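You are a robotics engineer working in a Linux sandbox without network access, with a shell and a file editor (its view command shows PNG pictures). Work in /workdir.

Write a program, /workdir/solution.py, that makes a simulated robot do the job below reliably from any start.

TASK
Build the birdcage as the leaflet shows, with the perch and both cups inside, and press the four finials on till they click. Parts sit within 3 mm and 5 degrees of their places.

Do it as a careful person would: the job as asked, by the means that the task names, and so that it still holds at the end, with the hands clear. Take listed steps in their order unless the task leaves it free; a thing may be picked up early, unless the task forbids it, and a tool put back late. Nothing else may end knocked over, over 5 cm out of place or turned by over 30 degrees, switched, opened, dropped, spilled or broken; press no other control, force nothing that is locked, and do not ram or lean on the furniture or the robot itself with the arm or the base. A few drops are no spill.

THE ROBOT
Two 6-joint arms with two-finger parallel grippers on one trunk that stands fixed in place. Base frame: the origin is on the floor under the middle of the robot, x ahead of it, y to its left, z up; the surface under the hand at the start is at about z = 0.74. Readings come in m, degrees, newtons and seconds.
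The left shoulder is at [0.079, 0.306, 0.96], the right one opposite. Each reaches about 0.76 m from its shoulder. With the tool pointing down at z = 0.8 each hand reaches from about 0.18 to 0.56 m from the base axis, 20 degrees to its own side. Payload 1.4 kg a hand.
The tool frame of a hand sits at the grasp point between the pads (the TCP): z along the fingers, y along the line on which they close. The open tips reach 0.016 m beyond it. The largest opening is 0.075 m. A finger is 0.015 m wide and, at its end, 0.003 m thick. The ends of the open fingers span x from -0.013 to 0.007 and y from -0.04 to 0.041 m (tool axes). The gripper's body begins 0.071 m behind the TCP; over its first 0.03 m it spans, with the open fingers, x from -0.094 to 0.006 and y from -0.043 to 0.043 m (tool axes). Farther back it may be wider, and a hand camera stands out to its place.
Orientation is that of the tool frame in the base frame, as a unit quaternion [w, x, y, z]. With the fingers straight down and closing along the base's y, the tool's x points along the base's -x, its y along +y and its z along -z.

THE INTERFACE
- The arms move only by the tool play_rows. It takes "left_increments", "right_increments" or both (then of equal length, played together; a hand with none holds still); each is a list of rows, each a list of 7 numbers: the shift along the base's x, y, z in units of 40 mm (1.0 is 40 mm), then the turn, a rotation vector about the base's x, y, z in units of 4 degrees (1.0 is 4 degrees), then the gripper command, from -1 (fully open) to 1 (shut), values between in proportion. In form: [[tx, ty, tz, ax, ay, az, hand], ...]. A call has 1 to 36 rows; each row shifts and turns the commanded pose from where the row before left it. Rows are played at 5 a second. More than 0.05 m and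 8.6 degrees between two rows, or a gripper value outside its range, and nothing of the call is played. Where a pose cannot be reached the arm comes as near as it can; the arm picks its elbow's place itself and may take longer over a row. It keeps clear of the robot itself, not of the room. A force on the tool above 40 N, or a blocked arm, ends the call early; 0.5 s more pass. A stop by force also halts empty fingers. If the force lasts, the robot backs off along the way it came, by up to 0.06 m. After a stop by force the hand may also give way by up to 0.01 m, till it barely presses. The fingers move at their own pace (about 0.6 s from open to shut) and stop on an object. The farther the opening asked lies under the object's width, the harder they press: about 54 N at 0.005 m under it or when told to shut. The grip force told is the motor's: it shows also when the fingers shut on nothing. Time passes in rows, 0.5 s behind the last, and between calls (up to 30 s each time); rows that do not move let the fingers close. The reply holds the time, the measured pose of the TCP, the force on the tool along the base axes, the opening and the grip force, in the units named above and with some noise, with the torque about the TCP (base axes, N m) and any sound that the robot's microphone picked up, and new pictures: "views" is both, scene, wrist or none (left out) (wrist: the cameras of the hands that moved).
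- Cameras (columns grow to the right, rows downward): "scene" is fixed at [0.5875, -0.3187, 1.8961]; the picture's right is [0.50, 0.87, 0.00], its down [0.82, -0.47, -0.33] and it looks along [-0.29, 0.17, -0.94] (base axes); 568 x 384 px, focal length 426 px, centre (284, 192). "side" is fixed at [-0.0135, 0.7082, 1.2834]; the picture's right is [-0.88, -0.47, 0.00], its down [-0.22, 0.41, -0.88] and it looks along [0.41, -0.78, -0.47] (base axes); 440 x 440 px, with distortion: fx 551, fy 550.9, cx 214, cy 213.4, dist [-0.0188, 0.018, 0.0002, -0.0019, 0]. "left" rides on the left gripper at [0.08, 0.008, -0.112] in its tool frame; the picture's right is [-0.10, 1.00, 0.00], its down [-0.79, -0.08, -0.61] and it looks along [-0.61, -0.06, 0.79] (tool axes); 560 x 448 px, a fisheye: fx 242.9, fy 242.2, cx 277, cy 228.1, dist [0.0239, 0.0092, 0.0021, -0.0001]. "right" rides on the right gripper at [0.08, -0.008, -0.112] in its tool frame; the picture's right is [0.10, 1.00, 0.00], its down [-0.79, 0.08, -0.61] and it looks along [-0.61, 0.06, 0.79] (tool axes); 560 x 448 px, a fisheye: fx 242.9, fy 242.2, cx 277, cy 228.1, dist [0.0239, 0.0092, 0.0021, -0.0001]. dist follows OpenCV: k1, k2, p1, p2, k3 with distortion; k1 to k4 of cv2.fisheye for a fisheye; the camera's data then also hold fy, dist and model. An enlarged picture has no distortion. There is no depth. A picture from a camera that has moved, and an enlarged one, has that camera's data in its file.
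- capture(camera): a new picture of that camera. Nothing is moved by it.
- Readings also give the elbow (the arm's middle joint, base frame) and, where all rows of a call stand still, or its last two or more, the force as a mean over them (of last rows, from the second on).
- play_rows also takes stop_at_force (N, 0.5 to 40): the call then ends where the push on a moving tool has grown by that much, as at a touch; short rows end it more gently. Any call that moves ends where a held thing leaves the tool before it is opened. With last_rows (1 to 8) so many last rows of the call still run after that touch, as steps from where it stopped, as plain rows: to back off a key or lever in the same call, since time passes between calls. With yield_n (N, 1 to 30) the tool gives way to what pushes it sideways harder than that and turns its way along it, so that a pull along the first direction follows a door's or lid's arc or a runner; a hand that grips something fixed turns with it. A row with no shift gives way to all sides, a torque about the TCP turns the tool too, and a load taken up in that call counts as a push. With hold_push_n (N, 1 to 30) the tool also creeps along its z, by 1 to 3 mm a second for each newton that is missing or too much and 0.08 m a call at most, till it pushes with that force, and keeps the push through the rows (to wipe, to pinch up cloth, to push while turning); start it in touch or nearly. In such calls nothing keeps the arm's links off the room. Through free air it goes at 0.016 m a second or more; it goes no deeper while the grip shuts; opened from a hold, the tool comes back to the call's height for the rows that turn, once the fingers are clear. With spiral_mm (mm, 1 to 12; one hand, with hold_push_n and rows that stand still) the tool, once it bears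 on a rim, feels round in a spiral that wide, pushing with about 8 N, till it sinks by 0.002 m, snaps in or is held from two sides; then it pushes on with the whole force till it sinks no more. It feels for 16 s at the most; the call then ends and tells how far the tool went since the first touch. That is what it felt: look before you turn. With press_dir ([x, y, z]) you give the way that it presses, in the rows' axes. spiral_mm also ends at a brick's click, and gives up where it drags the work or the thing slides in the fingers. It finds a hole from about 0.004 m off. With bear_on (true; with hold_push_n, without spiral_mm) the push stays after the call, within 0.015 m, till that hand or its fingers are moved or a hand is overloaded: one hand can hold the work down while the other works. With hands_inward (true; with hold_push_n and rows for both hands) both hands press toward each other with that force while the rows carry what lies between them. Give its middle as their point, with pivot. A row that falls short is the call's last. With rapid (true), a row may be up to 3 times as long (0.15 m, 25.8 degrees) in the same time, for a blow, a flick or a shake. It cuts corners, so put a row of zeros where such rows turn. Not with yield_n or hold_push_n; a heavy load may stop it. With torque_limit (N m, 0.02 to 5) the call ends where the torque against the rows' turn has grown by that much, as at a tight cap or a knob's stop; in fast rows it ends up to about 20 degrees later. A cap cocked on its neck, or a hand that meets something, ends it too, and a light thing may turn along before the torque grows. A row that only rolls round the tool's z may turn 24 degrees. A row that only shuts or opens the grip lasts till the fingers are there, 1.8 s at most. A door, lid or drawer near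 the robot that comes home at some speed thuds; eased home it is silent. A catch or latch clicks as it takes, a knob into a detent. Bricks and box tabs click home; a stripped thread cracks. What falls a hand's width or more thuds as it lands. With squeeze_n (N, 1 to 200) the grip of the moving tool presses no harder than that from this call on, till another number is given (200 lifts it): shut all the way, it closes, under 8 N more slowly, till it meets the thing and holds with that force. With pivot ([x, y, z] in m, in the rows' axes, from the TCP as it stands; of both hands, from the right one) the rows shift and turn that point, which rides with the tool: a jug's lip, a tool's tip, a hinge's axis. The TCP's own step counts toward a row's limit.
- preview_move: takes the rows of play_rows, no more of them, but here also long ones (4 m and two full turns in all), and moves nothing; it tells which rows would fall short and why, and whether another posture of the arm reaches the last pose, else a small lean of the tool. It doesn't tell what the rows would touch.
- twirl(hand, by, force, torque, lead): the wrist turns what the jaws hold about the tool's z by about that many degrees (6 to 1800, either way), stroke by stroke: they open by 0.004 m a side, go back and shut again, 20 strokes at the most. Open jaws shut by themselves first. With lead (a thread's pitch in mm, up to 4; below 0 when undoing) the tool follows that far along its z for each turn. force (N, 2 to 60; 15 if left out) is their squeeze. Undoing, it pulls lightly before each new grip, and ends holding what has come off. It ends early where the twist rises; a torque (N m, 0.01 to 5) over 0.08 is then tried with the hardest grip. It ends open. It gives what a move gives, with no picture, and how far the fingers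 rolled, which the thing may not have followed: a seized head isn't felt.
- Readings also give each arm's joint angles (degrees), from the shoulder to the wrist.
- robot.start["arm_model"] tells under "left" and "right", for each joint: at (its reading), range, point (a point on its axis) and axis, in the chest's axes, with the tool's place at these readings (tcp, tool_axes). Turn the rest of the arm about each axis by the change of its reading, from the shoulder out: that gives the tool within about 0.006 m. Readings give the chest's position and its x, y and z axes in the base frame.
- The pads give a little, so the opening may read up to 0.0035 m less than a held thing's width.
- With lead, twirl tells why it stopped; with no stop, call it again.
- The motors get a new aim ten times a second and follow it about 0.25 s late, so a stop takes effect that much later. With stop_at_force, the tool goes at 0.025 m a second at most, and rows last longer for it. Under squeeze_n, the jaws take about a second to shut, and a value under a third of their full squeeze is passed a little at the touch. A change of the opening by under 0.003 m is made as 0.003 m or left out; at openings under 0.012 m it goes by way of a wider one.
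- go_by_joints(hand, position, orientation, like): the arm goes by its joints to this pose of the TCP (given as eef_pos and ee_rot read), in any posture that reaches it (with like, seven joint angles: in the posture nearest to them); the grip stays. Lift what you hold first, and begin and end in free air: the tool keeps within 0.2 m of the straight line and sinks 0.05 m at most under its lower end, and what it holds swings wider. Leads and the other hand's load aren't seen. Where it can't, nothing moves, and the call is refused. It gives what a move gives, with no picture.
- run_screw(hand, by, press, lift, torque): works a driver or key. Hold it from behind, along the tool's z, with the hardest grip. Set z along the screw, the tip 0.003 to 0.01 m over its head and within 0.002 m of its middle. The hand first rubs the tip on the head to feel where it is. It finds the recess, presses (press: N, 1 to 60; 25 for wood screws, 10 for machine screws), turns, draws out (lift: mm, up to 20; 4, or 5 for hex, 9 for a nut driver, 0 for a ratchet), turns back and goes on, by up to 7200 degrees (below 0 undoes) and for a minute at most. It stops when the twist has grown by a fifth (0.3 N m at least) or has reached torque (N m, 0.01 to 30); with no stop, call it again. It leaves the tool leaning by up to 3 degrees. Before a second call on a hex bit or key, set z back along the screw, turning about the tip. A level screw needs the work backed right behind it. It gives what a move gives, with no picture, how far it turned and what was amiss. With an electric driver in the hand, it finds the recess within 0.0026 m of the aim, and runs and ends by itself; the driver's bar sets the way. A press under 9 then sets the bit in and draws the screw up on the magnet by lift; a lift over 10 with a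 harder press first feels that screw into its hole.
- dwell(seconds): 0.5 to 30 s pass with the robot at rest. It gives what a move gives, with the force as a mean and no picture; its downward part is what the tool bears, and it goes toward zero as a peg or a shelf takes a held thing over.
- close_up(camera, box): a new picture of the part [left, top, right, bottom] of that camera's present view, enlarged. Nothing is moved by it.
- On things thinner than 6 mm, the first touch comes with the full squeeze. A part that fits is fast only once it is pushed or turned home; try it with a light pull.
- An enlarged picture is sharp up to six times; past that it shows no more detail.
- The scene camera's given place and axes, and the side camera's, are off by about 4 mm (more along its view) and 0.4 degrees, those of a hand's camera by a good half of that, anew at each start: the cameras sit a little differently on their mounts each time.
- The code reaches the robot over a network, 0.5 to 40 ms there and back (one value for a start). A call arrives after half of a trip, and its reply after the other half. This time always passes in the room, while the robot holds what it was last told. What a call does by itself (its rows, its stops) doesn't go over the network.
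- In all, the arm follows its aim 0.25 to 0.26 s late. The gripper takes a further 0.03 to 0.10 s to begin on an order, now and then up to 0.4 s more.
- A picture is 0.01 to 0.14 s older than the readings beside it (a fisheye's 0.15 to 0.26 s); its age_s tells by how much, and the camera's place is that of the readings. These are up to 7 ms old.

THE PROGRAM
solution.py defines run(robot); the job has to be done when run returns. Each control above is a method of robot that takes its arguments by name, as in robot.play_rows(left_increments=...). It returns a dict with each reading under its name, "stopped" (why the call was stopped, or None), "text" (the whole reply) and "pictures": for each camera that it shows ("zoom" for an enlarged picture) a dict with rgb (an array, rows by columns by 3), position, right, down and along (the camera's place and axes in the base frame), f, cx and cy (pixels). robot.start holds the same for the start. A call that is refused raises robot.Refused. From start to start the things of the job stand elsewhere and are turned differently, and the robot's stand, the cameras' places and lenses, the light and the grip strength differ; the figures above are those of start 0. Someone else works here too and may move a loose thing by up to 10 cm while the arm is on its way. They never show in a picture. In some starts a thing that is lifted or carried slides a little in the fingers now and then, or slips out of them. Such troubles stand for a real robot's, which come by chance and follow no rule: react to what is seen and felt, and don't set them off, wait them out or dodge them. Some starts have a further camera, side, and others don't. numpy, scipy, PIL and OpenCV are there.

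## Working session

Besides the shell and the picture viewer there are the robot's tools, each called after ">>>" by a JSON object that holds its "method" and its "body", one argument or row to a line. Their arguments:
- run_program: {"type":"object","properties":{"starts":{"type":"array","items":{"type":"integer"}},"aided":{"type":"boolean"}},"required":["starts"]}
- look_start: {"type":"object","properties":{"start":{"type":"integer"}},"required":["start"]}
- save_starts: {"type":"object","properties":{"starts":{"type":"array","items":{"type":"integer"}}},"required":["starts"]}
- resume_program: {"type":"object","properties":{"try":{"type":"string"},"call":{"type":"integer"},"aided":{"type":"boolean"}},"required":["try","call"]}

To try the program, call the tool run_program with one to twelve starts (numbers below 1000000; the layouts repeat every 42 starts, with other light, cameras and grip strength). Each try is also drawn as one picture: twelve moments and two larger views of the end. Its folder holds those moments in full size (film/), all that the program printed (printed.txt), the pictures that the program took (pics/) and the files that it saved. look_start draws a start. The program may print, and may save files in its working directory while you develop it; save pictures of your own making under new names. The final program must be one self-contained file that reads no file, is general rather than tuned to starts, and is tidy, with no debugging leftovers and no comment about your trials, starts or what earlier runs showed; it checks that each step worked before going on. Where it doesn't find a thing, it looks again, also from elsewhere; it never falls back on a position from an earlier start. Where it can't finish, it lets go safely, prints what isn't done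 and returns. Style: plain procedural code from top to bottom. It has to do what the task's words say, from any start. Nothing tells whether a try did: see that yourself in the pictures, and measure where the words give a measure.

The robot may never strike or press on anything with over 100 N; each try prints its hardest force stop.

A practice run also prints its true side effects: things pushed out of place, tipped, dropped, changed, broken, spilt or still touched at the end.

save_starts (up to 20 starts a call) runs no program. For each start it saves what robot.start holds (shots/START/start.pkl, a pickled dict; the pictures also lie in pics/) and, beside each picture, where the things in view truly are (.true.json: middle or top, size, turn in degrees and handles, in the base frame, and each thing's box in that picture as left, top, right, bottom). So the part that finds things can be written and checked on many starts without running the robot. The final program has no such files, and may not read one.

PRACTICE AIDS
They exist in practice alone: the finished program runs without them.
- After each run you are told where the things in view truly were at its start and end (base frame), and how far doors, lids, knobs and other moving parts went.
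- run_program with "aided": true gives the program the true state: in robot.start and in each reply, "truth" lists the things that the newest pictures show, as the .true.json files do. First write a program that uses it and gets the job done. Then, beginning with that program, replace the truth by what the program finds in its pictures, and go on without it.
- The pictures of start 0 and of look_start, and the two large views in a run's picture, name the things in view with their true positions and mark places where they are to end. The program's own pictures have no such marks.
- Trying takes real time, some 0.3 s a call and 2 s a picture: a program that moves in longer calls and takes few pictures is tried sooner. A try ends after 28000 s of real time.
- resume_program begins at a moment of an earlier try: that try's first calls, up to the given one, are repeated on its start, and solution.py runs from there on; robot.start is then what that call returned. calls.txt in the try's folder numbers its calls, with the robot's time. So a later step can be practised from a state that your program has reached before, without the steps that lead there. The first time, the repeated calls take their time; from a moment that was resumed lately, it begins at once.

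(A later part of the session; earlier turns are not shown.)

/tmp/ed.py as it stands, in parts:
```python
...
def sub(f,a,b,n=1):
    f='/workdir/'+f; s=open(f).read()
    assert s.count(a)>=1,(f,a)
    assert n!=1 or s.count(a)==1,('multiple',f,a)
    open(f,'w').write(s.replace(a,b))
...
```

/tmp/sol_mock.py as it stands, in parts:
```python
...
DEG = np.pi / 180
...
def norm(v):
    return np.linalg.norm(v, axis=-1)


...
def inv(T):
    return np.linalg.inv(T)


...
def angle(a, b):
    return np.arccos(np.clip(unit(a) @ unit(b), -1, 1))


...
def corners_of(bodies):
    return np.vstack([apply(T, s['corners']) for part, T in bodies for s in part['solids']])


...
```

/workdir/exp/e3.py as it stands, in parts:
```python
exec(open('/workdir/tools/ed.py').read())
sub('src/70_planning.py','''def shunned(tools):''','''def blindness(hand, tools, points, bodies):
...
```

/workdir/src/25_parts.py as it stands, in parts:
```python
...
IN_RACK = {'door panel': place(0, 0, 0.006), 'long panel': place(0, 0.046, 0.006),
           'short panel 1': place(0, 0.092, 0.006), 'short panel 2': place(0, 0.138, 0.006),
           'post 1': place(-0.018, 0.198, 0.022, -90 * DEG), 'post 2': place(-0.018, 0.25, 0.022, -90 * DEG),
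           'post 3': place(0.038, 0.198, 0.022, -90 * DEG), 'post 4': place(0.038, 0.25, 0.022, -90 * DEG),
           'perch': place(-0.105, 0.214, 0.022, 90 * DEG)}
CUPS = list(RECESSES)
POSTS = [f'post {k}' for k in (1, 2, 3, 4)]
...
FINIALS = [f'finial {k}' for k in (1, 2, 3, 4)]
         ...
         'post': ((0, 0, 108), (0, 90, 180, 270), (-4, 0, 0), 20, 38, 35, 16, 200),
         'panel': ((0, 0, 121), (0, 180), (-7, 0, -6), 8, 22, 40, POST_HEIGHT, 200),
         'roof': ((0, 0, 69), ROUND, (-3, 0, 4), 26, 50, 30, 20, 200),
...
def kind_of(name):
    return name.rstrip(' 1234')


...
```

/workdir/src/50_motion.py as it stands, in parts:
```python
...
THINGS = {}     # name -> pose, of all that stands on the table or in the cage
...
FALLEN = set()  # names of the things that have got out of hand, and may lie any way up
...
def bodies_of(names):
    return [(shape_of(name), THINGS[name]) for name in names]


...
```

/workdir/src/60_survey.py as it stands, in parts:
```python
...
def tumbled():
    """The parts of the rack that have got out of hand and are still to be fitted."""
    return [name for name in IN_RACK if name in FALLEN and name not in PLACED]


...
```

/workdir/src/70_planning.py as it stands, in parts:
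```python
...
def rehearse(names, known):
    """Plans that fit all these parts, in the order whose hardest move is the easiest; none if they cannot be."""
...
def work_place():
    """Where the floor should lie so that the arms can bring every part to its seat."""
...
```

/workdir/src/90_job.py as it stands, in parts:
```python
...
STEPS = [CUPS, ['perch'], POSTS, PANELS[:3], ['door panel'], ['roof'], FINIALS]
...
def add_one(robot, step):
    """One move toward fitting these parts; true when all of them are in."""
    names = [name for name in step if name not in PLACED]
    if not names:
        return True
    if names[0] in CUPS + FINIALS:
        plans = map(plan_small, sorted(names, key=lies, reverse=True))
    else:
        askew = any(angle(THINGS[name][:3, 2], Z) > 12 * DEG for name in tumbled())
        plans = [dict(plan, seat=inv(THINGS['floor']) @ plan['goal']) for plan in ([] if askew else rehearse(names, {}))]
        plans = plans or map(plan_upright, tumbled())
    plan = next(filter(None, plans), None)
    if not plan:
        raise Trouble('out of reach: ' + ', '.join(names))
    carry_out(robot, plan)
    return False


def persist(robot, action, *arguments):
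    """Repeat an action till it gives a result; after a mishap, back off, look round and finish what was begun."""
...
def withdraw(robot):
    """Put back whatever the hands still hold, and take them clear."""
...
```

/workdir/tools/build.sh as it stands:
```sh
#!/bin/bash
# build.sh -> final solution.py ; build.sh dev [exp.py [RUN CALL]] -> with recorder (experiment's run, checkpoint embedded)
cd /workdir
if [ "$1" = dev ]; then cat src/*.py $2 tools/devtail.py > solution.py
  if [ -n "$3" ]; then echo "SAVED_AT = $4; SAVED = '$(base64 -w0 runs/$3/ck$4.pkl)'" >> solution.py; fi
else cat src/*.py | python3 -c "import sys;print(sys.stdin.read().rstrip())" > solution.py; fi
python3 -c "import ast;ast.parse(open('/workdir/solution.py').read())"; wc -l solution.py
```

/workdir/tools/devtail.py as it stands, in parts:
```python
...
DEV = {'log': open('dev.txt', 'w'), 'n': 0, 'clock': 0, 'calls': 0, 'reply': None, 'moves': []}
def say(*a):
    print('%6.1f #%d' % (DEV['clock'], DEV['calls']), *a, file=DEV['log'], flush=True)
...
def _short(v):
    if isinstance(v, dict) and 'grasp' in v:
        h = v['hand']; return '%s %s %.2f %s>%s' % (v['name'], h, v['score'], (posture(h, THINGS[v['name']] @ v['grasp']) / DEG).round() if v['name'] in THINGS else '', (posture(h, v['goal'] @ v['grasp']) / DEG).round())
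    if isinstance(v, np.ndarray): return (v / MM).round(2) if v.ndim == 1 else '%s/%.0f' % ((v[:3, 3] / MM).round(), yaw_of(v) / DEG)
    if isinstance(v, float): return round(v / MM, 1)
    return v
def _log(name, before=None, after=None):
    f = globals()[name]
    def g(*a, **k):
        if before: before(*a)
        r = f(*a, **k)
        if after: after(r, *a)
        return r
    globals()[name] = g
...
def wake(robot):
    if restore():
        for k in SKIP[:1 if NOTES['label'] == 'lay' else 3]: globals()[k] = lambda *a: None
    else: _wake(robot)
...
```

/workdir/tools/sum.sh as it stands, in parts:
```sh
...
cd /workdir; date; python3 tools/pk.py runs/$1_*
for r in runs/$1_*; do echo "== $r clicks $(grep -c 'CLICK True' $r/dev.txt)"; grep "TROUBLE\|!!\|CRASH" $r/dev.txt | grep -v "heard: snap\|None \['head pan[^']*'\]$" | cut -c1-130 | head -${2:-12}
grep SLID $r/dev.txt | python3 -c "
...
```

```bash
cd /workdir; python3 - <<'EOF'
exec(open('/workdir/tools/ed.py').read())
sub('src/25_parts.py',"(-7, 0, -6), 8, 22, 40","(-7, 0, -6), 8, 24, 40")
sub('src/90_job.py',"""        askew = any(angle(THINGS[name][:3, 2], Z) > 12 * DEG for name in tumbled())
        plans = [dict(plan, seat=inv(THINGS['floor']) @ plan['goal']) for plan in ([] if askew else rehearse(names, {}))]
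        plans = plans or map(plan_upright, tumbled())
""","""        upright = all(angle(THINGS[name][:3, 2], Z) < 12 * DEG for name in tumbled())
        plans = rehearse(names, {}) if upright else []
        plans = [dict(plan, seat=inv(THINGS['floor']) @ plan['goal']) for plan in plans] or map(plan_upright, tumbled())
""")
EOF
cat > exp/drops2.py <<'EOF'
DROPS = {}
def run(robot):
    g = np.random.default_rng(int(abs(robot.start['left_eef_pos'][0]) * 1e6 + abs(robot.start['right_eef_pos'][1]) * 1e5))
    if 'SAVED' not in globals():
        for name in ('perch', 'post 2', 'post 3', 'short panel 1', 'door panel'):
            DROPS[name] = int(g.integers(3, 22))
    say('DROPS', DROPS)
    wake(robot)
    persist(robot, learn_arms)
    persist(robot, lay_floor, work_place(), dict.fromkeys(FINIALS + CUPS, 0))
    for step in STEPS[:5]:
        for _ in range(4):
            try:
                persist(robot, add_one, step); break
            except Trouble as t:
                say('GIVEN UP', t, tumbled()); print('GIVEN UP', t, tumbled())
                if not tumbled(): return withdraw(robot)
                withdraw(robot)
                for name in tumbled():
                    del IN_RACK[name]; FALLEN.discard(name); step.remove(name)
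                    if name in POSTS + ['post 2', 'post 3']: NOTES['no panels'] = 1
        if 'no panels' in NOTES: break
    withdraw(robot)
EOF
tools/build.sh; python3 tools/lint.py; tools/build.sh dev; timeout 500 tools/mockall.sh 3 7
```

```text
2281 solution.py
unused top: ['run']
grip_of shadows {'lift'}
search_by_hand shadows {'spot'}
triple blanks 0 ends ' PLACED))\n    withdraw(robot)\n'
2417 solution.py
start 3: clock 902.6999999999963 calls 825 cpu 49 takes 23 [300.  80. 740.]/90 
start 7: clock 930.5999999999958 calls 836 cpu 67 takes 23 [320.  -0. 740.]/0 
```

```bash
cd /workdir; cat exp/falls.py | head -40; python3 - <<'EOF'
import json,glob
print(open(glob.glob('/workdir/shots/2/pics/*scene*.true.json')[0]).read()[:700])
EOF
```

```text
DROPS = {}
def run(robot):
    wake(robot); persist(robot, learn_arms); goal = work_place()
    rng = np.random.default_rng(int(robot.start['left_eef_pos'][0] * 1e4))
    panels = int(robot.start['left_eef_pos'][0] * 1e4) % 2
    say('KIND', panels)
    persist(robot, lay_floor, goal, dict.fromkeys(FINIALS, 9) | dict.fromkeys(CUPS, 0))
    data = []
    def drop(name):
        seats = SEATS[kind_of(name)][free_seats(name)]
        plan = best_of(plan_move(name, THINGS['floor'] @ s, approach_of(name)) for s in seats[rng.permutation(len(seats))[:2]])
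        if not plan: return
        try:
            take(robot, plan); DROPS[name] = int(rng.integers(2, 20)); hand = plan['hand']
            travel(robot, hand, posture(hand, shift((approach_of(name) + 0.01) * Z) @ plan['goal'] @ inv(ARMS[hand]['load'][1])))
        except Trouble: pass
        at = true_tool(plan['hand'])[:3, 3]
        try:
            for hand in ARMS: draw_back(robot, hand); park(robot, hand)
        except Trouble: pass
        r = robot.capture(camera='scene'); cam = dict(camera(r['pictures']['scene']), screens=arm_bodies('left') + arm_bodies('right'))
        word = {'post': 'post', 'long panel': 'long plain'}.get(kind_of(name), kind_of(name))
        known = [corners_of(bodies_of([n])).mean(0) for n in THINGS if kind_of(n) == kind_of(name)] + [d['centre'] for d in data if kind_of(d['name']) == kind_of(name)] + [np.ones(3) * 9]
        T = [t for t in r['truth'] if word in t['name'] and norm(np.array(known) - t['centre']).min() > .025]
        say('TRUTH', T)
        if not T: return
        c = np.array(T[0]['centre']); zoom = enlarged(robot, 'scene', cam, c + .11 * np.vstack([np.eye(3)[:2], -np.eye(3)[:2]]))
        views = []
        for hand in ARMS:
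            try:
                o = viewpoints(hand, c, (.1, .14), .04)
                if len(o):
                    travel(robot, hand, o[np.argmax(np.minimum(leeway(o), .4) + rng.normal(size=len(o)) * .1)]); views.append(snapshot(robot, hand)); park(robot, hand)
            except Trouble: pass
        data.append({'name': name, 'centre': c, 'truth': T[0], 'above': cam, 'zoom': zoom, 'views': views, 'THINGS': dict(THINGS), 'PLACED': dict(PLACED), 'ARMS': pickle.loads(pickle.dumps(ARMS))})
        pickle.dump(data, open('falls.pkl', 'wb'))
    if panels:
        drop('perch'); persist(robot, add_one, POSTS)
        for name in ['short panel 2', 'long panel', 'short panel 1', 'door panel']: drop(name)
    else:
{"time_s": 0.0, "things": [{"name": "cage floor", "centre": [0.533, 0.015, 0.752], "size": [0.212, 0.162, 0.024], "yaw": -158.0, "tilt": 0, "foot_top_z": [0.74, 0.764], "box": [242, 211, 332, 316]}, {"name": "grooved post", "centre": [0.487, 0.421, 0.829], "size": [0.02, 0.02, 0.166], "yaw": -90.0, "tilt": 0, "foot_top_z": [0.746, 0.912], "box": [452, 251, 484, 262]}, {"name": "grooved post", "centre": [0.543, 0.421, 0.829], "size": [0.02, 0.02, 0.166], "yaw": -90.0, "tilt": 0, "foot_top_z": [0.746, 0.912], "box": [454, 277, 484, 288]}, {"name": "grooved post", "centre": [0.487, 0.369, 0.829], "size": [0.02, 0.02, 0.166], "yaw": -90.0, "tilt": 0, "foot_top_z": [0.746, 0.912], "box": [430, 24
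```

```bash
cd /workdir; cat >> tools/devtail.py <<'EOF'
def _truth(n):
    word = {'post': 'post', 'long panel': 'long plain'}.get(kind_of(n), kind_of(n))
    known = [corners_of(bodies_of([m])).mean(0) for m in THINGS if kind_of(m) == kind_of(n) and m != n] + [np.ones(3) * 9]
    return [(np.array(t['centre']) * 1000, t.get('yaw'), t.get('tilt')) for t in DEV.get('truth', []) if word in t['name'] and norm(np.array(known) - t['centre']).min() > .02]
_log('find_fallen', lambda r, a, n: (say('   TRUE', _truth(n)), cv2.imwrite('above%d.jpg' % DEV['calls'], a['rgb'][..., ::-1])))
_log('see_fallen', None, lambda a, r, h, n, s: say('   TRUE', _truth(n)))
_log('plan_upright', None, lambda p, n: say('UPRIGHT', n, p and (_short(p), 'stand' if p['goal'][2, 2] > .9 else 'lay')))
EOF
tools/build.sh dev exp/drops2.py
```

```text
2447 solution.py
```

>>> {"method": "run_program", "body": {
  "starts": [2,7,10,12],
  "aided": true
}}

```text
start 2: the program ran to its end; ended at 406 s after 312 calls; force stops 0; side effects: none; picture: runs/032_start2/film.png
truly, at the start (base frame, m): cage floor middle [0.533, 0.015, 0.752], turned -158.0 degrees; grooved post middle [0.487, 0.421, 0.829], turned -90.0 degrees; grooved post middle [0.543, 0.421, 0.829], turned -90.0 degrees; grooved post middle [0.487, 0.369, 0.829], turned -90.0 degrees; grooved post middle [0.543, 0.369, 0.829], turned -90.0 degrees; perch middle [0.4, 0.385, 0.787], turned -90.0 degrees; seed cup middle [0.567, -0.174, 0.756], turned -155.0 degrees; water cup middle [0.295, -0.091, 0.756], turned -116.0 degrees; short panel middle [0.505, 0.309, 0.81], turned 0.0 degrees; short panel middle [0.505, 0.263, 0.81], turned 0.0 degrees; long plain panel middle [0.505, 0.217, 0.81], turned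 0.0 degrees; door panel middle [0.505, 0.171, 0.81], turned 0.0 degrees; cage roof middle [0.376, -0.412, 0.78], turned 72.0 degrees; finial middle [0.37, -0.117, 0.749], turned -55.0 degrees; finial middle [0.444, -0.261, 0.749], turned -94.0 degrees; finial middle [0.505, -0.24, 0.749], turned -146.0 degrees
truly, at the end (base frame, m): cage floor middle [0.295, 0.101, 0.752], turned -90.0 degrees; grooved post middle [0.487, 0.421, 0.829], turned -90.0 degrees; grooved post middle [0.543, 0.421, 0.829], turned -90.0 degrees; grooved post middle [0.487, 0.369, 0.829], turned -90.0 degrees; grooved post middle [0.543, 0.369, 0.829], turned -90.0 degrees; perch middle [0.386, 0.276, 0.778], turned -149.0 degrees; seed cup middle [0.267, 0.151, 0.772], turned -49.0 degrees; water cup middle [0.267, 0.052, 0.772], turned -146.0 degrees; short panel middle [0.506, 0.316, 0.81], turned 0.0 degrees; short panel middle [0.505, 0.263, 0.81], turned 0.0 degrees; long plain panel middle [0.505, 0.217, 0.81], turned 0.0 degrees; door panel middle [0.505, 0.171, 0.81], turned 0.0 degrees; cage roof middle [0.376, -0.412, 0.78], turned 72.0 degrees; finial middle [0.397, -0.121, 0.752], turned -123.0 degrees; finial middle [0.393, -0.204, 0.752], turned -86.0 degrees; finial middle [0.472, -0.208, 0.752], turned -86.0 degrees
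GIVEN UP out of reach: perch ['perch']
CRASH 
    if before: before(*a)
               ~~~~~~^^^^
  File "solution.py", line 2393, in <lambda>
    _log('add_one', lambda r, names: checkpoint(names[0]))
                                                ~~~~~^^^
IndexError: list index out of range


    if before: before(*a)
               ~~~~~~^^^^
  File "solution.py", line 2393, in <lambda>
    _log('add_one', lambda r, names: checkpoint(names[0]))
                                                ~~~~~^^^
IndexError: list index out of range
 clock 398.9 calls 312 cpu 87

start 7: the program ran to its end; ended at 2772 s after 1710 calls; force stops 0; side effects: aviary side is still touched; picture: runs/032_start7/film.png
truly, at the start (base frame, m): cage floor middle [0.396, -0.065, 0.752], turned -94.0 degrees; grooved post middle [0.387, 0.371, 0.829], turned -90.0 degrees; grooved post middle [0.443, 0.371, 0.829], turned -90.0 degrees; grooved post middle [0.387, 0.319, 0.829], turned -90.0 degrees; grooved post middle [0.443, 0.319, 0.829], turned -90.0 degrees; perch middle [0.3, 0.335, 0.787], turned -90.0 degrees; seed cup middle [0.258, 0.037, 0.756], turned 40.0 degrees; water cup middle [0.421, -0.288, 0.756], turned -167.0 degrees; short panel middle [0.405, 0.259, 0.81], turned 0.0 degrees; short panel middle [0.405, 0.213, 0.81], turned 0.0 degrees; long plain panel middle [0.405, 0.167, 0.81], turned 0.0 degrees; door panel middle [0.405, 0.121, 0.81], turned 0.0 degrees; cage roof middle [0.54, -0.484, 0.78], turned -66.0 degrees; finial middle [0.225, -0.289, 0.749], turned -140.0 degrees; finial middle [0.434, -0.223, 0.749], turned -85.0 degrees; finial middle [0.536, -0.055, 0.749], turned -148.0 degrees
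truly, at the end (base frame, m): cage floor middle [0.29, 0.008, 0.752], turned -19.0 degrees; grooved post middle [0.263, 0.277, 0.75], turned -165.0 degrees; grooved post middle [0.353, -0.084, 0.831], turned 71.0 degrees; grooved post middle [0.183, -0.024, 0.831], turned -19.0 degrees; grooved post middle [0.397, 0.039, 0.831], turned 161.0 degrees; perch middle [0.295, 0.026, 0.79], turned 160.0 degrees; seed cup middle [0.222, 0.137, 0.758], turned 68.0 degrees; water cup middle [0.31, -0.002, 0.78], turned 102.0 degrees; short panel middle [0.375, -0.022, 0.828], turned -109.0 degrees; short panel middle [0.222, 0.028, 0.808], turned -29.0 degrees; long plain panel middle [0.273, 0.127, 0.774], turned -35.0 degrees; door panel middle [0.268, -0.054, 0.828], turned -19.0 degrees; cage roof middle [0.54, -0.484, 0.78], turned -66.0 degrees; finial middle [0.281, -0.405, 0.752], turned -74.0 degrees; finial middle [0.32, -0.246, 0.752], turned -90.0 degrees; finial middle [0.518, -0.247, 0.752], turned -90.0 degrees
clock 2739.1 calls 1710 cpu 1005

start 10: the program ran to its end; ended at 356 s after 254 calls; force stops 0; side effects: none; picture: runs/032_start10/film.png
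truly, at the start (base frame, m): cage floor middle [0.319, 0.04, 0.752], turned -10.0 degrees; grooved post middle [0.387, 0.421, 0.829], turned -90.0 degrees; grooved post middle [0.443, 0.421, 0.829], turned -90.0 degrees; grooved post middle [0.387, 0.369, 0.829], turned -90.0 degrees; grooved post middle [0.443, 0.369, 0.829], turned -90.0 degrees; perch middle [0.3, 0.385, 0.787], turned -90.0 degrees; seed cup middle [0.57, -0.038, 0.756], turned 12.0 degrees; water cup middle [0.499, -0.13, 0.756], turned 119.0 degrees; short panel middle [0.405, 0.309, 0.81], turned 0.0 degrees; short panel middle [0.405, 0.263, 0.81], turned 0.0 degrees; long plain panel middle [0.405, 0.217, 0.81], turned 0.0 degrees; door panel middle [0.405, 0.171, 0.81], turned 0.0 degrees; cage roof middle [0.535, -0.389, 0.78], turned 172.0 degrees; finial middle [0.272, -0.151, 0.749], turned 43.0 degrees; finial middle [0.368, -0.217, 0.749], turned 160.0 degrees; finial middle [0.351, -0.166, 0.749], turned -91.0 degrees
truly, at the end (base frame, m): cage floor middle [0.32, 0.018, 0.752], turned 0.0 degrees; grooved post middle [0.387, 0.421, 0.829], turned -90.0 degrees; grooved post middle [0.443, 0.421, 0.829], turned -90.0 degrees; grooved post middle [0.387, 0.369, 0.829], turned -90.0 degrees; grooved post middle [0.443, 0.369, 0.829], turned -90.0 degrees; perch middle [0.359, 0.182, 0.846], turned -76.0 degrees; seed cup middle [0.269, -0.01, 0.772], turned 104.0 degrees; water cup middle [0.37, -0.01, 0.772], turned 119.0 degrees; short panel middle [0.405, 0.309, 0.81], turned 0.0 degrees; short panel middle [0.405, 0.263, 0.81], turned 0.0 degrees; long plain panel middle [0.405, 0.217, 0.81], turned 0.0 degrees; door panel middle [0.405, 0.163, 0.81], turned 0.0 degrees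; cage roof middle [0.535, -0.389, 0.78], turned 172.0 degrees; finial middle [0.324, -0.322, 0.752], turned -122.0 degrees; finial middle [0.403, -0.198, 0.752], turned 119.0 degrees; finial middle [0.286, -0.243, 0.752], turned -60.0 degrees
GIVEN UP out of reach: perch ['perch']
CRASH 
    if before: before(*a)
               ~~~~~~^^^^
  File "solution.py", line 2393, in <lambda>
    _log('add_one', lambda r, names: checkpoint(names[0]))
                                                ~~~~~^^^
IndexError: list index out of range


    if before: before(*a)
               ~~~~~~^^^^
  File "solution.py", line 2393, in <lambda>
    _log('add_one', lambda r, names: checkpoint(names[0]))
                                                ~~~~~^^^
IndexError: list index out of range
 clock 345.8 calls 254 cpu 91

start 12: the program ran to its end; ended at 1977 s after 1219 calls; force stops 0; side effects: none; picture: runs/032_start12/film.png
truly, at the start (base frame, m): cage floor middle [0.536, -0.002, 0.752], turned -96.0 degrees; grooved post middle [0.487, 0.421, 0.829], turned -90.0 degrees; grooved post middle [0.543, 0.421, 0.829], turned -90.0 degrees; grooved post middle [0.487, 0.369, 0.829], turned -90.0 degrees; grooved post middle [0.543, 0.369, 0.829], turned -90.0 degrees; perch middle [0.4, 0.385, 0.787], turned -90.0 degrees; seed cup middle [0.317, 0.102, 0.756], turned -23.0 degrees; water cup middle [0.501, -0.155, 0.756], turned 21.0 degrees; short panel middle [0.505, 0.309, 0.81], turned 0.0 degrees; short panel middle [0.505, 0.263, 0.81], turned 0.0 degrees; long plain panel middle [0.505, 0.217, 0.81], turned 0.0 degrees; door panel middle [0.505, 0.171, 0.81], turned 0.0 degrees; cage roof middle [0.449, -0.374, 0.78], turned 163.0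 degrees; finial middle [0.305, 0.017, 0.749], turned -68.0 degrees; finial middle [0.632, -0.207, 0.749], turned -57.0 degrees; finial middle [0.31, -0.142, 0.749], turned -6.0 degrees
truly, at the end (base frame, m): cage floor middle [0.323, 0.045, 0.752], turned 180.0 degrees; grooved post middle [0.413, -0.021, 0.831], turned 88.0 degrees; grooved post middle [0.413, 0.109, 0.831], turned 180.0 degrees; grooved post middle [0.233, -0.02, 0.831], turned 0.0 degrees; grooved post middle [0.233, 0.11, 0.831], turned -90.0 degrees; perch middle [0.323, 0.027, 0.789], turned -180.0 degrees; seed cup middle [0.374, 0.071, 0.772], turned 11.0 degrees; water cup middle [0.273, 0.072, 0.772], turned 170.0 degrees; short panel middle [0.233, 0.045, 0.828], turned -90.0 degrees; short panel middle [0.421, 0.482, 0.744], turned 56.0 degrees; long plain panel middle [0.323, -0.02, 0.828], turned 0.0 degrees; door panel middle [0.349, 0.428, 0.757], turned -121.0 degrees; cage roof middle [0.449, -0.374, 0.78], turned 163.0 degrees; finial middle [0.248, -0.24, 0.752], turned -90.0 degrees; finial middle [0.324, -0.518, 0.752], turned -166.0 degrees; finial middle [0.289, -0.161, 0.752], turned -81.0 degrees
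GIVEN UP the short panel 1 is not where it was ['short panel 1']
GIVEN UP the door panel is not where it was ['door panel']
CRASH 
    if before: before(*a)
               ~~~~~~^^^^
  File "solution.py", line 2393, in <lambda>
    _log('add_one', lambda r, names: checkpoint(names[0]))
                                                ~~~~~^^^
IndexError: list index out of range


    if before: before(*a)
               ~~~~~~^^^^
  File "solution.py", line 2393, in <lambda>
    _log('add_one', lambda r, names: checkpoint(names[0]))
                                                ~~~~~^^^
IndexError: list index out of range
 clock 1977.3 calls 1219 cpu 577
```

```bash
cd /workdir; for s in 2 10; do echo == $s; grep -v "  fit \|CHECKPOINT\|head pan" runs/032_start$s/dev.txt | awk '/DROP /{p=1} p' | cut -c1-190 | head -24; done
```

```text
== 2
 391.3 #300 DROP perch 10 [379. 259. 902.]/22
 394.4 #301 !! play_rows None ['heard: thud']
 395.9 #302 TROUBLE the perch slipped out of the fingers
 398.9 #309    TRUE [(array([386., 276., 778.]), -149.0, 27)]
 398.9 #312 FOUND perch (array([390., 275., 783.]), 'z', array([0.37, 0.21, 0.91]), 'x', array([ 0.78,  0.46, -0.42]))
 398.9 #312 UPRIGHT perch None
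 398.9 #312 TROUBLE out of reach: perch
 398.9 #312 UPRIGHT perch None
 398.9 #312 TROUBLE out of reach: perch
 398.9 #312 UPRIGHT perch None
 398.9 #312 TROUBLE out of reach: perch
 398.9 #312 UPRIGHT perch None
 398.9 #312 TROUBLE out of reach: perch
 398.9 #312 UPRIGHT perch None
 398.9 #312 TROUBLE out of reach: perch
 398.9 #312 UPRIGHT perch None
 398.9 #312 TROUBLE out of reach: perch
 398.9 #312 TROUBLE out of reach: perch
 398.9 #312 GIVEN UP out of reach: perch ['perch']
 398.9 #312 CRASH Traceback (most recent call last):
  File "solution.py", line 2427, in persist
    try: return _persist(*a)
                ~~~~~~~~^^^^
  File "solution.py", line 2249, in persist
== 10
 338.2 #242 DROP perch 8 [365. 200. 940.]/36
 340.9 #243 !! play_rows None ['heard: thud']
 342.2 #244 TROUBLE the perch slipped out of the fingers
 345.8 #250    TRUE [(array([357., 181., 846.]), -76.0, 5)]
 345.8 #254 FOUND perch (array([379., 191., 786.]), 'z', array([0.08, 0.07, 0.99]), 'x', array([-0.22,  0.97, -0.05]))
 345.8 #254 UPRIGHT perch None
 345.8 #254 TROUBLE out of reach: perch
 345.8 #254 UPRIGHT perch None
 345.8 #254 TROUBLE out of reach: perch
 345.8 #254 UPRIGHT perch None
 345.8 #254 TROUBLE out of reach: perch
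 345.8 #254 UPRIGHT perch None
 345.8 #254 TROUBLE out of reach: perch
 345.8 #254 UPRIGHT perch None
 345.8 #254 TROUBLE out of reach: perch
 345.8 #254 UPRIGHT perch None
 345.8 #254 TROUBLE out of reach: perch
 345.8 #254 TROUBLE out of reach: perch
 345.8 #254 GIVEN UP out of reach: perch ['perch']
 345.8 #254 CRASH Traceback (most recent call last):
  File "solution.py", line 2427, in persist
    try: return _persist(*a)
                ~~~~~~~~^^^^
  File "solution.py", line 2249, in persist
```

```bash
cd /workdir; for s in 12; do echo == $s; grep "DROP \|FOUND\|TRUE\|SEEN\|UPRIGHT\|TROUBLE\|TAKE\|SITS\|GIVEN\|LETGO\|held\|SLID" runs/032_start$s/dev.txt | awk '/DROP /{p=1} p' | cut -c8-190 | sed 's/\[ /[/g; s/  */ /g' | head -150; done
```

```text
== 12
#305 DROP perch 7 [405. 172. 938.]/44
#307 TROUBLE the perch slipped out of the fingers
#314 TRUE [(array([406., 209., 764.]), -105.0, 121)]
#318 FOUND perch (array([403., 208., 759.]), 'z', array([-0.82, 0.21, -0.53]), 'x', array([-0.25, -0.97, 0.01]))
#318 UPRIGHT perch ('perch left 3.02 [-15. 29. 161. -65. -0. 1.]>[37. 34. 114. 22. -19. 68.]', 'lay')
#318 TAKE perch left 3.02 [-15. 29. 161. -65. -0. 1.]>[37. 34. 114. 22. -19. 68.] to [402. 487. 748.]/-120
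#322 SEEN perch turned 2.2 [401.2 206.9 764.3] z [-0.834 0.219 -0.506] x [-0.25 -0.97 -0.01]
#322 TRUE [(array([406., 209., 764.]), -105.0, 121)]
#324 SEEN perch turned 0.3 [400.9 206.6 764.2] z [-0.836 0.22 -0.503] x [-0.25 -0.97 -0.01]
#324 TRUE [(array([406., 209., 764.]), -105.0, 121)]
#328 held 0.0105 [0.3 -1.1 -0.8]
#337 LETGO perch [-0.1 0.2 -1.3] [-0.2 0. 0.1] [-3.6 -1.1 12.3]
#341 SEEN perch turned 1.5 [379.3 501.8 747.6] z [-0.866 0.499 -0.025] x [-0.5 -0.87 -0.01]
#341 TRUE [(array([386., 500., 747.]), -120.0, 92)]
#341 UPRIGHT perch ('perch left 2.90 [48. 35. 122. 8. -46. 75.]>[-27. 37. 129. 35. 38. 57.]', 'stand')
#341 TAKE perch left 2.90 [48. 35. 122. 8. -46. 75.]>[-27. 37. 129. 35. 38. 57.] to [300. 340. 755.]/180
#343 SEEN perch turned 0.7 [380.2 501.5 747.4] z [-0.871 0.491 -0.022] x [-0.49 -0.87 -0.02]
#343 TRUE [(array([386., 500., 747.]), -120.0, 92)]
#345 SEEN perch turned 1.0 [380.6 499.9 747.5] z [-0.864 0.503 -0.015] x [-0.5 -0.86 -0.01]
#345 TRUE [(array([386., 500., 747.]), -120.0, 92)]
#348 held 0.0105 [-0.6 -0.2 -1.4]
#357 LETGO perch [-0.2 3.4 0.3] [1.9 0.6 -0.6] [-1.3 -0.5 6.9]
#361 SEEN perch turned 1.4 [300.7 341.1 782.2] z [0. 0. 1.] x [-1. 0.01 0. ]
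#361 TRUE [(array([309., 340., 781.]), 180.0, 0)]
#361 TAKE perch left 4.00 [10. 7. 140. 21. -2. 12.]>[-46. 31. 103. 36. 7. -44.] to [323. 25. 764.]/-180
#365 SEEN perch turned 3.2 [299.9 340.5 782.8] z [0. 0. 1.] x [-1. 0.01 0. ]
#365 TRUE [(array([309., 340., 781.]), 180.0, 0)]
#367 SEEN perch turned 2.1 [301.2 339.8 782.2] z [0. 0. 1.] x [-1. 0.01 0. ]
#367 TRUE [(array([309., 340., 781.]), 180.0, 0)]
#370 held 0.011 [-0.1 0.5 -1.7]
#396 LETGO perch [-0.2 -0.1 -0.1] [0.1 0.1 0.2] [0.2 -0.3 13.6]
#400 SITS perch
#404 TAKE post 1 left 3.65 [6. 36. 81. 61. -6. 98.]>[-59. 25. 97. 53. 3. -57.] to [233. -23. 764.]/0
#411 held 0.0192 [-0.1 -0.3 -0.6]
#434 LETGO post 1 [0.4 0.1 0. ] [-0. -0.1 0.3] [2. -1.6 12.8]
#438 SITS post 1
#442 TAKE post 2 left 3.86 [12. 36. 82. 54. 24. -75.]>[-40. 39. 77. 45. -20. 49.] to [413. -23. 764.]/90
#451 held 0.0192 [-1.7 0. -0.7]
#451 DROP post 2 4 [432. 436. 883.]/-84
#453 TROUBLE the post 2 slipped out of the fingers
#460 TRUE [(array([347., 444., 750.]), -80.0, 90), (array([543., 421., 829.]), -90.0, 0), (array([237., -22., 831.]), 1.0, 0), (array([543., 369., 829.]), -90.0, 0)]
#463 FOUND post 2 (array([342., 445., 749.]), 'z', array([-0.98, -0.17, -0. ]), 'x', array([0.17, -0.98, -0.01]))
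#463 UPRIGHT post 2 ('post 2 left 2.78 [32. 24. 154. -43. -16. 19.]>[35. 27. 142. 14. -44. -81.]', 'stand')
#463 TAKE post 2 left 2.78 [32. 24. 154. -43. -16. 19.]>[35. 27. 142. 14. -44. -81.] to [340. 300. 754.]/30
#467 SEEN post 2 turned 0.4 [339.9 443.3 749.5] z [-0.985 -0.17 0.002] x [0.17 -0.99 -0.01]
#467 TRUE [(array([347., 444., 750.]), -80.0, 90), (array([543., 421., 829.]), -90.0, 0), (array([237., -22., 831.]), 1.0, 0), (array([543., 369., 829.]), -90.0, 0)]
#469 SEEN post 2 turned 0.4 [339.1 444.3 750.6] z [-0.985 -0.172 0.007] x [0.17 -0.99 -0.01]
#469 TRUE [(array([347., 444., 750.]), -80.0, 90), (array([543., 421., 829.]), -90.0, 0), (array([237., -22., 831.]), 1.0, 0), (array([543., 369., 829.]), -90.0, 0)]
#472 held 0.0192 [0.3 0.1 -4.3]
#473 !! play_rows stopped in row 9 (left hand): the held thing left the tool; the commanded pose is now the measured one ['heard: thud', 'stopped in row 9 (left hand): the held thing 
#473 TROUBLE the post 2 slipped out of the fingers
#480 TRUE [(array([366., 454., 750.]), -79.0, 90), (array([543., 421., 829.]), -90.0, 0), (array([237., -22., 831.]), 1.0, 0), (array([543., 369., 829.]), -90.0, 0)]
#483 FOUND post 2 (array([361., 454., 747.]), 'z', array([-0.98, -0.18, -0.01]), 'x', array([0.18, -0.98, -0.01]))
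#483 UPRIGHT post 2 ('post 2 left 2.45 [32. 26. 149. -42. -15. 17.]>[-30. 41. 114. 47. 37. 54.]', 'stand')
#483 TAKE post 2 left 2.45 [32. 26. 149. -42. -15. 17.]>[-30. 41. 114. 47. 37. 54.] to [340. 300. 754.]/180
#485 SEEN post 2 turned 0.9 [359.3 452.6 750. ] z [-0.983 -0.182 0.001] x [0.18 -0.98 -0. ]
#485 TRUE [(array([366., 454., 750.]), -79.0, 90), (array([543., 421., 829.]), -90.0, 0), (array([237., -22., 831.]), 1.0, 0), (array([543., 369., 829.]), -90.0, 0)]
#487 SEEN post 2 turned 0.6 [358.4 453.3 750.9] z [-0.983 -0.185 0.002] x [0.18 -0.98 -0.01]
#487 TRUE [(array([366., 454., 750.]), -79.0, 90), (array([543., 421., 829.]), -90.0, 0), (array([237., -22., 831.]), 1.0, 0), (array([543., 369., 829.]), -90.0, 0)]
#490 held 0.0192 [-0.8 0.4 -3. ]
#499 LETGO post 2 [-0.4 4.6 3.4] [2. 0.7 -1. ] [-0.8 -2.2 8. ]
#503 SEEN post 2 turned 1.8 [341.5 302.8 826.1] z [0. 0. 1.] x [-1. 0.03 0. ]
#503 TRUE [(array([349., 303., 823.]), 180.0, 0), (array([543., 421., 829.]), -90.0, 0), (array([237., -22., 831.]), 1.0, 0), (array([543., 369., 829.]), -90.0, 0)]
#503 TAKE post 2 left 3.96 [ 1. -3. 134. 26. -1. 4.]>[-41. 41. 72. 50. -16. 49.] to [413. -23. 764.]/90
#507 SEEN post 2 turned 88.4 [343.3 303.1 823.1] z [0. 0. 1.] x [-0. 1. 0.]
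#507 TRUE [(array([349., 303., 823.]), 180.0, 0), (array([543., 421., 829.]), -90.0, 0), (array([237., -22., 831.]), 1.0, 0), (array([543., 369., 829.]), -90.0, 0)]
#507 TROUBLE the post 2 does not lie as it seemed
#507 TAKE post 2 left 3.84 [ 2. 7. 123. 48. -16. 94.]>[-42. 45. 65. 56. -12. 48.] to [413. -23. 764.]/90
#511 SEEN post 2 turned 179.0 [343.1 301.1 821.5] z [0. 0. 1.] x [0.02 -1. 0. ]
#511 TRUE [(array([349., 303., 823.]), 180.0, 0), (array([543., 421., 829.]), -90.0, 0), (array([237., -22., 831.]), 1.0, 0), (array([543., 369., 829.]), -90.0, 0)]
#511 TROUBLE the post 2 does not lie as it seemed
#511 TAKE post 2 left 3.95 [-4. 8. 123. 49. 20. -93.]>[-41. 41. 72. 50. -16. 49.] to [413. -23. 764.]/90
#515 SEEN post 2 turned 92.1 [343.6 303.5 821.6] z [0. 0. 1.] x [-1. 0.02 0. ]
#515 TRUE [(array([349., 303., 823.]), 180.0, 0), (array([543., 421., 829.]), -90.0, 0), (array([237., -22., 831.]), 1.0, 0), (array([543., 369., 829.]), -90.0, 0)]
#515 TROUBLE the post 2 does not lie as it seemed
#515 TAKE post 2 left 3.28 [ 1. -2. 134. 24. -1. 4.]>[-41. 41. 72. 50. -16. 49.] to [413. -23. 764.]/90
#519 SEEN post 2 turned 89.3 [342.8 302. 823.9] z [0. 0. 1.] x [0. 1. 0.]
#519 TRUE [(array([349., 303., 823.]), 180.0, 0), (array([543., 421., 829.]), -90.0, 0), (array([237., -22., 831.]), 1.0, 0), (array([543., 369., 829.]), -90.0, 0)]
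#519 TROUBLE the post 2 does not lie as it seemed
#519 TAKE post 2 left 3.13 [ 2. 7. 123. 48. -16. 94.]>[-42. 45. 65. 56. -12. 48.] to [413. -23. 764.]/90
#523 SEEN post 2 turned 90.0 [343. 301.3 821. ] z [0. 0. 1.] x [-1. 0. 0.]
#523 TRUE [(array([349., 303., 823.]), 180.0, 0), (array([543., 421., 829.]), -90.0, 0), (array([237., -22., 831.]), 1.0, 0), (array([543., 369., 829.]), -90.0, 0)]
#523 TROUBLE the post 2 does not lie as it seemed
#523 TAKE post 2 left 3.26 [-4. 8. 123. 48. 20. -92.]>[-45. 41. 73. 49. 13. -41.] to [413. -23. 764.]/90
#527 SEEN post 2 turned 0.8 [344. 303.1 821.5] z [0. 0. 1.] x [-1. 0.01 0. ]
#527 TRUE [(array([349., 303., 823.]), 180.0, 0), (array([543., 421., 829.]), -90.0, 0), (array([237., -22., 831.]), 1.0, 0), (array([543., 369., 829.]), -90.0, 0)]
#529 SEEN post 2 turned 0.9 [343.4 304.1 822.3] z [0. 0. 1.] x [-1. 0.01 0. ]
#529 TRUE [(array([349., 303., 823.]), 180.0, 0), (array([543., 421., 829.]), -90.0, 0), (array([237., -22., 831.]), 1.0, 0), (array([543., 369., 829.]), -90.0, 0)]
#533 held 0.019 [-0.1 0.1 -1. ]
#561 LETGO post 2 [-0.2 0. -0. ] [0. 0.1 -0.2] [1.6 -1.9 10.3]
#565 SITS post 2
#569 TAKE post 3 left 3.72 [8. 45. 67. 51. -3. 10.]>[-28. 28. 92. 50. -14. 62.] to [413. 107. 764.]/-180
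#579 held 0.0192 [-0.7 0. -2.3]
#580 DROP post 3 4 [344. 299. 964.]/-117
#582 TROUBLE the post 3 slipped out of the fingers
#589 TRUE [(array([417., -21., 831.]), 90.0, 0), (array([543., 421., 829.]), -90.0, 0), (array([237., -22., 831.]), 1.0, 0), (array([233., 350., 750.]), -109.0, 90)]
#592 FOUND post 3 (array([228., 349., 760.]), 'z', array([-0.93, 0.34, -0.15]), 'x', array([-0.34, -0.94, -0.01]))
#592 UPRIGHT post 3 ('post 3 left 3.89 [ 3. 22. 136. 30. 5. 25.]>[46. 40. 113. 39. -13. -41.]', 'lay')
#592 TAKE post 3 left 3.89 [ 3. 22. 136. 30. 5. 25.]>[46. 40. 113. 39. -13. -41.] to [300. 488. 750.]/0
#596 SEEN post 3 turned 8.6 [222.3 349.2 748.9] z [-0.945 0.327 0.002] x [-0.33 -0.94 0. ]
#596 TRUE [(array([417., -21., 831.]), 90.0, 0), (array([543., 421., 829.]), -90.0, 0), (array([237., -22., 831.]), 1.0, 0), (array([233., 350., 750.]), -109.0, 90)]
#598 SEEN post 3 turned 0.9 [223.8 349.4 749.6] z [-0.944 0.329 0.017] x [-0.33 -0.94 0. ]
#598 TRUE [(array([417., -21., 831.]), 90.0, 0), (array([543., 421., 829.]), -90.0, 0), (array([237., -22., 831.]), 1.0, 0), (array([233., 350., 750.]), -109.0, 90)]
#605 held 0.0192 [-0.2 -0.1 -1.3]
#614 LETGO post 3 [0.1 -4.2 -1.6] [-1.3 -0.2 0.1] [0.9 1.1 8.1]
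#618 SEEN post 3 turned 3.7 [300.3 415.2 751.9] z [0.008 -0.999 -0.034] x [1. 0.01 0.05]
#618 TRUE [(array([417., -21., 831.]), 90.0, 0), (array([543., 421., 829.]), -90.0, 0), (array([237., -22., 831.]), 1.0, 0), (array([308., 417., 750.]), 0.0, 90)]
#618 UPRIGHT post 3 ('post 3 left 2.80 [ 2. 21. 147. 5. 47. -86.]>[68. 22. 135. 27. -44. -77.]', 'stand')
#618 TAKE post 3 left 2.80 [ 2. 21. 147. 5. 47. -86.]>[68. 22. 135. 27. -44. -77.] to [300. 460. 754.]/60
#622 SEEN post 3 turned 4.5 [302.2 415.9 747.6] z [-0.006 -1. 0.026] x [1. -0.01 0.01]
#622 TRUE [(array([417., -21., 831.]), 90.0, 0), (array([543., 421., 829.]), -90.0, 0), (array([237., -22., 831.]), 1.0, 0), (array([308., 417., 750.]), 0.0, 90)]
#624 SEEN post 3 turned 0.2 [301.1 417. 747.9] z [-0.005 -1. 0.023] x [1. -0. 0.01]
#624 TRUE [(array([417., -21., 831.]), 90.0, 0), (array([543., 421., 829.]), -90.0, 0), (array([237., -22., 831.]), 1.0, 0), (array([308., 417., 750.]), 0.0, 90)]
#627 held 0.0192 [0.8 0. -1.6]
#636 LETGO post 3 [5.5 -2.5 1.7] [-1.2 -2.2 0.4] [-2.7 0.8 7.8]
#640 SEEN post 3 turned 0.3 [302.6 458. 824.7] z [0. 0. 1.] x [0.5 0.87 0. ]
#640 TRUE [(array([417., -21., 831.]), 90.0, 0), (array([543., 421., 829.]), -90.0, 0), (array([237., -22., 831.]), 1.0, 0), (array([309., 459., 823.]), 60.0, 0)]
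#640 TAKE post 3 left 4.00 [34. 8. 122. 38. 5. -23.]>[-50. 1. 127. 41. -8. 41.] to [233. 106. 764.]/-90
#644 SEEN post 3 turned 0.2 [303. 457.8 824.4] z [0. 0. 1.] x [0.5 0.87 0. ]
#644 TRUE [(array([417., -21., 831.]), 90.0, 0), (array([543., 421., 829.]), -90.0, 0), (array([237., -22., 831.]), 1.0, 0), (array([308., 459., 823.]), 60.0, 0)]
#646 SEEN post 3 turned 0.2 [302.5 458.4 823.7] z [0. 0. 1.] x [0.5 0.87 0. ]
#646 TRUE [(array([417., -21., 831.]), 90.0, 0), (array([543., 421., 829.]), -90.0, 0), (array([237., -22., 831.]), 1.0, 0), (array([308., 459., 823.]), 60.0, 0)]
#649 held 0.0192 [-0.6 -0.5 -1.5]
#676 LETGO post 3 [-0.3 0.5 0.1] [0.1 -0.2 0.3] [1.1 -1.2 11.1]
#680 SITS post 3
#684 TAKE post 4 left 3.49 [14. 47. 62. 53. -4. 16.]>[-28. 28. 93. 49. -14. 63.] to [412. 107. 764.]/-180
#696 held 0.0192 [1.7 0.5 -1. ]
#719 LETGO post 4 [-0.5 -0.2 0.2] [-0.1 -0.3 0.1] [2.1 -1.7 11.4]
#723 SITS post 4
#725 TAKE long panel left 3.52 [-13. 20. 117. 1. 8. -8.]>[-61. 20. 108. 27. 33. -52.] to [323. -23. 764.]/0
#735 held 0.007 [-0.1 0.6 -1.3]
#741 SLID long panel [-0.5 -1.5 -3.9] [-0.7 0.6 0.1]
#775 LETGO long panel [1. 0.8 -1. ] [0. -0.4 0.1] [-1.6 0.3 8.5]
#779 SITS long panel
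#784 TAKE short panel 1 left 3.42 [-6. 17. 124. -9. 4. -2.]>[-26. 24. 104. 25. -41. 57.] to [413. 42. 764.]/-90
#791 held 0.0067 [-0.4 0.8 -2. ]
#792 DROP short panel 1 7 [463. 146. 957.]/-49
#794 TROUBLE the short panel 1 slipped out of the fingers
#801 TRUE [(array([491., -37., 756.]), -5.0, 90)]
#805 FOUND short panel 1 (array([486., -37., 756.]), 'z', array([-0.09, -1. , 0. ]), 'x', array([0.97, -0.09, -0.21]))
#805 UPRIGHT short panel 1 ('short panel 1 right 2.59 [18. 46. 100. 15. 54. -49.]>[30. 48. 87. 48. -34. -90.]', 'stand')
#805 TAKE short panel 1 right 2.59 [18. 46. 100. 15. 54. -49.]>[30. 48. 87. 48. -34. -90.] to [540. -180. 740.]/30
#807 SEEN short panel 1 turned 2.5 [487.7 -28.2 754.1] z [-0.1 -0.994 0.044] x [0.98 -0.11 -0.19]
#807 TRUE [(array([491., -37., 756.]), -5.0, 90)]
#809 TROUBLE the short panel 1 is not where it was
#817 TRUE [(array([491., -37., 756.]), -5.0, 90)]
#821 FOUND short panel 1 (array([486., -37., 756.]), 'z', array([-0.09, -1. , 0. ]), 'x', array([0.97, -0.09, -0.21]))
#821 UPRIGHT short panel 1 ('short panel 1 right 1.89 [18. 46. 100. 15. 54. -49.]>[30. 48. 87. 48. -34. -90.]', 'stand')
#821 TAKE short panel 1 right 1.89 [18. 46. 100. 15. 54. -49.]>[30. 48. 87. 48. -34. -90.] to [540. -180. 740.]/30
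#823 SEEN short panel 1 turned 2.4 [487.6 -28.7 754.5] z [-0.09 -0.995 0.043] x [0.98 -0.1 -0.19]
```

```bash
cd /workdir; cat > tools/rl.sh <<'EOF'
#!/bin/bash
# rl.sh RUN from to : recovery log
grep "DROP \|FOUND\|TRUE\|SEEN\|TROUBLE\|TAKE\|SITS\|GIVEN\|LETGO\|held\|SLID\|!!" /workdir/runs/$1/dev.txt | grep -v "None \['head pan[^']*'\]$" | awk -v a=${2:-0} -v b=${3:-99999} '{c=substr($2,2)+0} c>=a&&c<=b{$1=""; if($0~/TRUE/){t=$0; sub(/^ #[0-9]* /,"",t); if(t==last) next; last=t}; print}' | sed 's/\[ /[/g; s/  */ /g; s/array(//g; s/\([0-9]\)\.\([] ,]\)/\1\2/g; s/\([ [-]\)0\./\1./g; s/, ([^(]*, 8[23][0-9]\]), [-0-9.]*, 0)//g' | cut -c2-${W:-140}
EOF
chmod +x tools/rl.sh; tools/rl.sh 032_start12 823 | grep -v "TAKE short panel 1\|FOUND short" | head -70
```

```text
#823 SEEN short panel 1 turned 2.4 [487.6 -28.7 754.5] z [-.09 -.995 .043] x [.98 -.1 -.19]
#823 TRUE [([491, -37, 756]), -5.0, 90)]
#825 TROUBLE the short panel 1 is not where it was
#839 SEEN short panel 1 turned 4.0 [490 -22.1 750.9] z [-.142 -.989 .041] x [.97 -.15 -.17]
#841 SEEN short panel 1 turned .7 [489.6 -20.4 754.4] z [-.134 -.99 .05 ] x [.97 -.14 -.18]
#848 TROUBLE the short panel 1 is not where it was
#856 TRUE [([495, -38, 744]), -5.0, 90)]
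#862 SEEN short panel 1 turned 1.2 [491.8 -35.9 749.9] z [-.076 -.997 .019] x [1 -.08 -0 ]
#864 TROUBLE the short panel 1 is not where it was
#877 SEEN short panel 1 turned .8 [491.6 -39.5 742.6] z [-.087 -.996 .012] x [1 -.09 .01]
#879 SEEN short panel 1 turned .4 [490.6 -39.7 743 ] z [-.085 -.996 .008] x [1 -.08 .01]
#886 held .0085 [-.1 -1.4 -1.1]
#896 LETGO short panel 1 [-.5 3.4 -.3] [2.1 0 .2] [-.9 -1.3 6.3]
#900 TROUBLE the short panel 1 is not where it was
#909 TRUE [([548, -68, 744]), 180.0, 90)]
#917 SEEN short panel 1 turned 2.6 [544.1 -74.2 745.4] z [.013 .999 .048] x [-1 .01 0 ]
#919 SEEN short panel 1 turned .4 [542.5 -75.8 746.7] z [.019 .999 .049] x [-1 .02 0 ]
#925 held .0085 [3.1 -1.2 -1.1]
#929 SLID short panel 1 [-1.4 -.4 4.2] [.8 2.7 -.3]
#937 LETGO short panel 1 [9.5 -5.5 -1.8] [-2.1 -3.4 .3] [-.7 .3 8 ]
#941 TROUBLE the short panel 1 is not where it was
#941 TROUBLE the short panel 1 is not where it was
#941 GIVEN UP the short panel 1 is not where it was ['short panel 1']
#943 TAKE short panel 2 left 3.75 [1 23 107 17 -1 3]>[-51 -2 132 22 -19 36] to [233 41 764]/-90
#951 held .007 [-1.6 -.3 -2.8]
#992 LETGO short panel 2 [-1.2 .8 -1.2] [-.1 -.1 -.1] [-1.1 6.8 18.6]
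#996 SITS short panel 2
#999 TAKE door panel left 3.79 [-19 27 100 21 8 -14]>[-43 2 127 24 19 -37] to [323 106 764]/-0
#1007 held .007 [-.7 .1 -2.5]
#1008 DROP door panel 6 [371 163 942]/2
#1009 !! play_rows None ['heard: thud, thud']
#1010 TROUBLE the door panel slipped out of the fingers
#1017 TRUE [([274, 313, 744]), 67.0, 90)]
#1021 FOUND door panel ([269, 313, 744]), 'z', [-.92, .39, 0 ]), 'x', [-.39, -.92, -.01]))
#1021 TAKE door panel left 2.04 [31 18 162 -35 -33 47]>[66 49 107 53 -33 -40] to [340 500 740]/30
#1025 SEEN door panel turned 3.0 [265.6 313.7 747.6] z [-.917 .399 .021] x [-.4 -.92 .04]
#1027 SEEN door panel turned .3 [265.8 314.7 748.5] z [-.917 .398 .016] x [-.4 -.92 .04]
#1034 held .0088 [1.1 0 -2.3]
#1042 LETGO door panel [2.1 -4.4 1.2] [-2.4 -1.8 .4] [-2.3 -1.5 6.2]
#1046 TROUBLE the door panel is not where it was
#1053 TRUE [([317, 529, 749]), -123.0, 94)]
#1057 FOUND door panel ([313, 529, 749]), 'z', [-.83, .55, -.07]), 'x', [-.55, -.83, 0 ]))
#1057 TAKE door panel left 2.87 [56 45 100 29 -49 90]>[66 49 107 53 -33 -40] to [340 500 740]/30
#1059 SEEN door panel turned 2.0 [310.6 530.3 751.9] z [-.824 .563 -.061] x [-.57 -.82 .03]
#1061 SEEN door panel turned .2 [310.9 531.6 751.9] z [-.825 .561 -.062] x [-.56 -.83 .03]
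#1067 held .0088 [1.4 .6 -2.7]
#1077 LETGO door panel [1.7 -5.4 .6] [-2.4 -1.5 .3] [-2.4 .1 9 ]
#1081 TROUBLE the door panel is not where it was
#1088 TRUE [([285, 554, 744]), 49.0, 90)]
#1092 FOUND door panel ([281, 554, 744]), 'z', [-.76, .65, .01]), 'x', [-.65, -.76, -0 ]))
#1092 TAKE door panel left 2.46 [69 63 73 56 -31 -62]>[56 6 147 16 -55 84] to [340 500 740]/60
#1094 SEEN door panel turned 2.0 [279.5 550.3 743.2] z [-.782 .624 .003] x [-.62 -.78 -0 ]
#1096 SEEN door panel turned .6 [278.8 550.7 744 ] z [-.785 .62 -.005] x [-.62 -.78 -.01]
#1103 held .0088 [1.2 3.4 -2.3]
#1113 LETGO door panel [12.6 -5.3 1.2] [-1.3 -3.3 -.4] [-.2 .2 7 ]
#1117 TROUBLE the door panel is not where it was
#1124 TRUE [([388, 471, 759]), -124.0, 81)]
#1128 FOUND door panel ([384, 471, 757]), 'z', [.82, -.55, .16]), 'x', [.56, .83, -0 ]))
#1128 TAKE door panel left 3.17 [6 45 103 48 17 41]>[56 11 148 9 -55 84] to [340 500 740]/60
#1130 SEEN door panel turned 1.9 [378.8 471.4 757 ] z [.833 -.53 .157] x [.54 .84 -.03]
#1132 SEEN door panel turned .5 [378.5 473.3 756.7] z [.837 -.524 .156] x [.53 .85 -.02]
#1138 held .0085 [2.8 -.6 -1.8]
#1142 SLID door panel [-3 .5 -.3] [-1.8 -1.2 3.3]
#1146 LETGO door panel [4.4 -3.6 .6] [-1.3 -1.3 0 ] [0 -.4 6.4]
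#1150 TROUBLE the door panel is not where it was
#1157 TRUE [([390, 476, 759]), -122.0, 80)]
#1161 FOUND door panel ([386, 476, 757]), 'z', [.84, -.51, .18]), 'x', [.52, .85, -0 ]))
#1161 TAKE door panel left 2.94 [24 64 64 62 21 57]>[58 40 106 24 -55 87] to [340 500 740]/60
#1163 SEEN door panel turned 2.9 [386.4 476.1 761.2] z [.857 -.486 .17 ] x [.5 .87 -.05]
#1165 SEEN door panel turned .3 [386.3 476.9 760.9] z [.86 -.482 .169] x [.5 .87 -.05]
```

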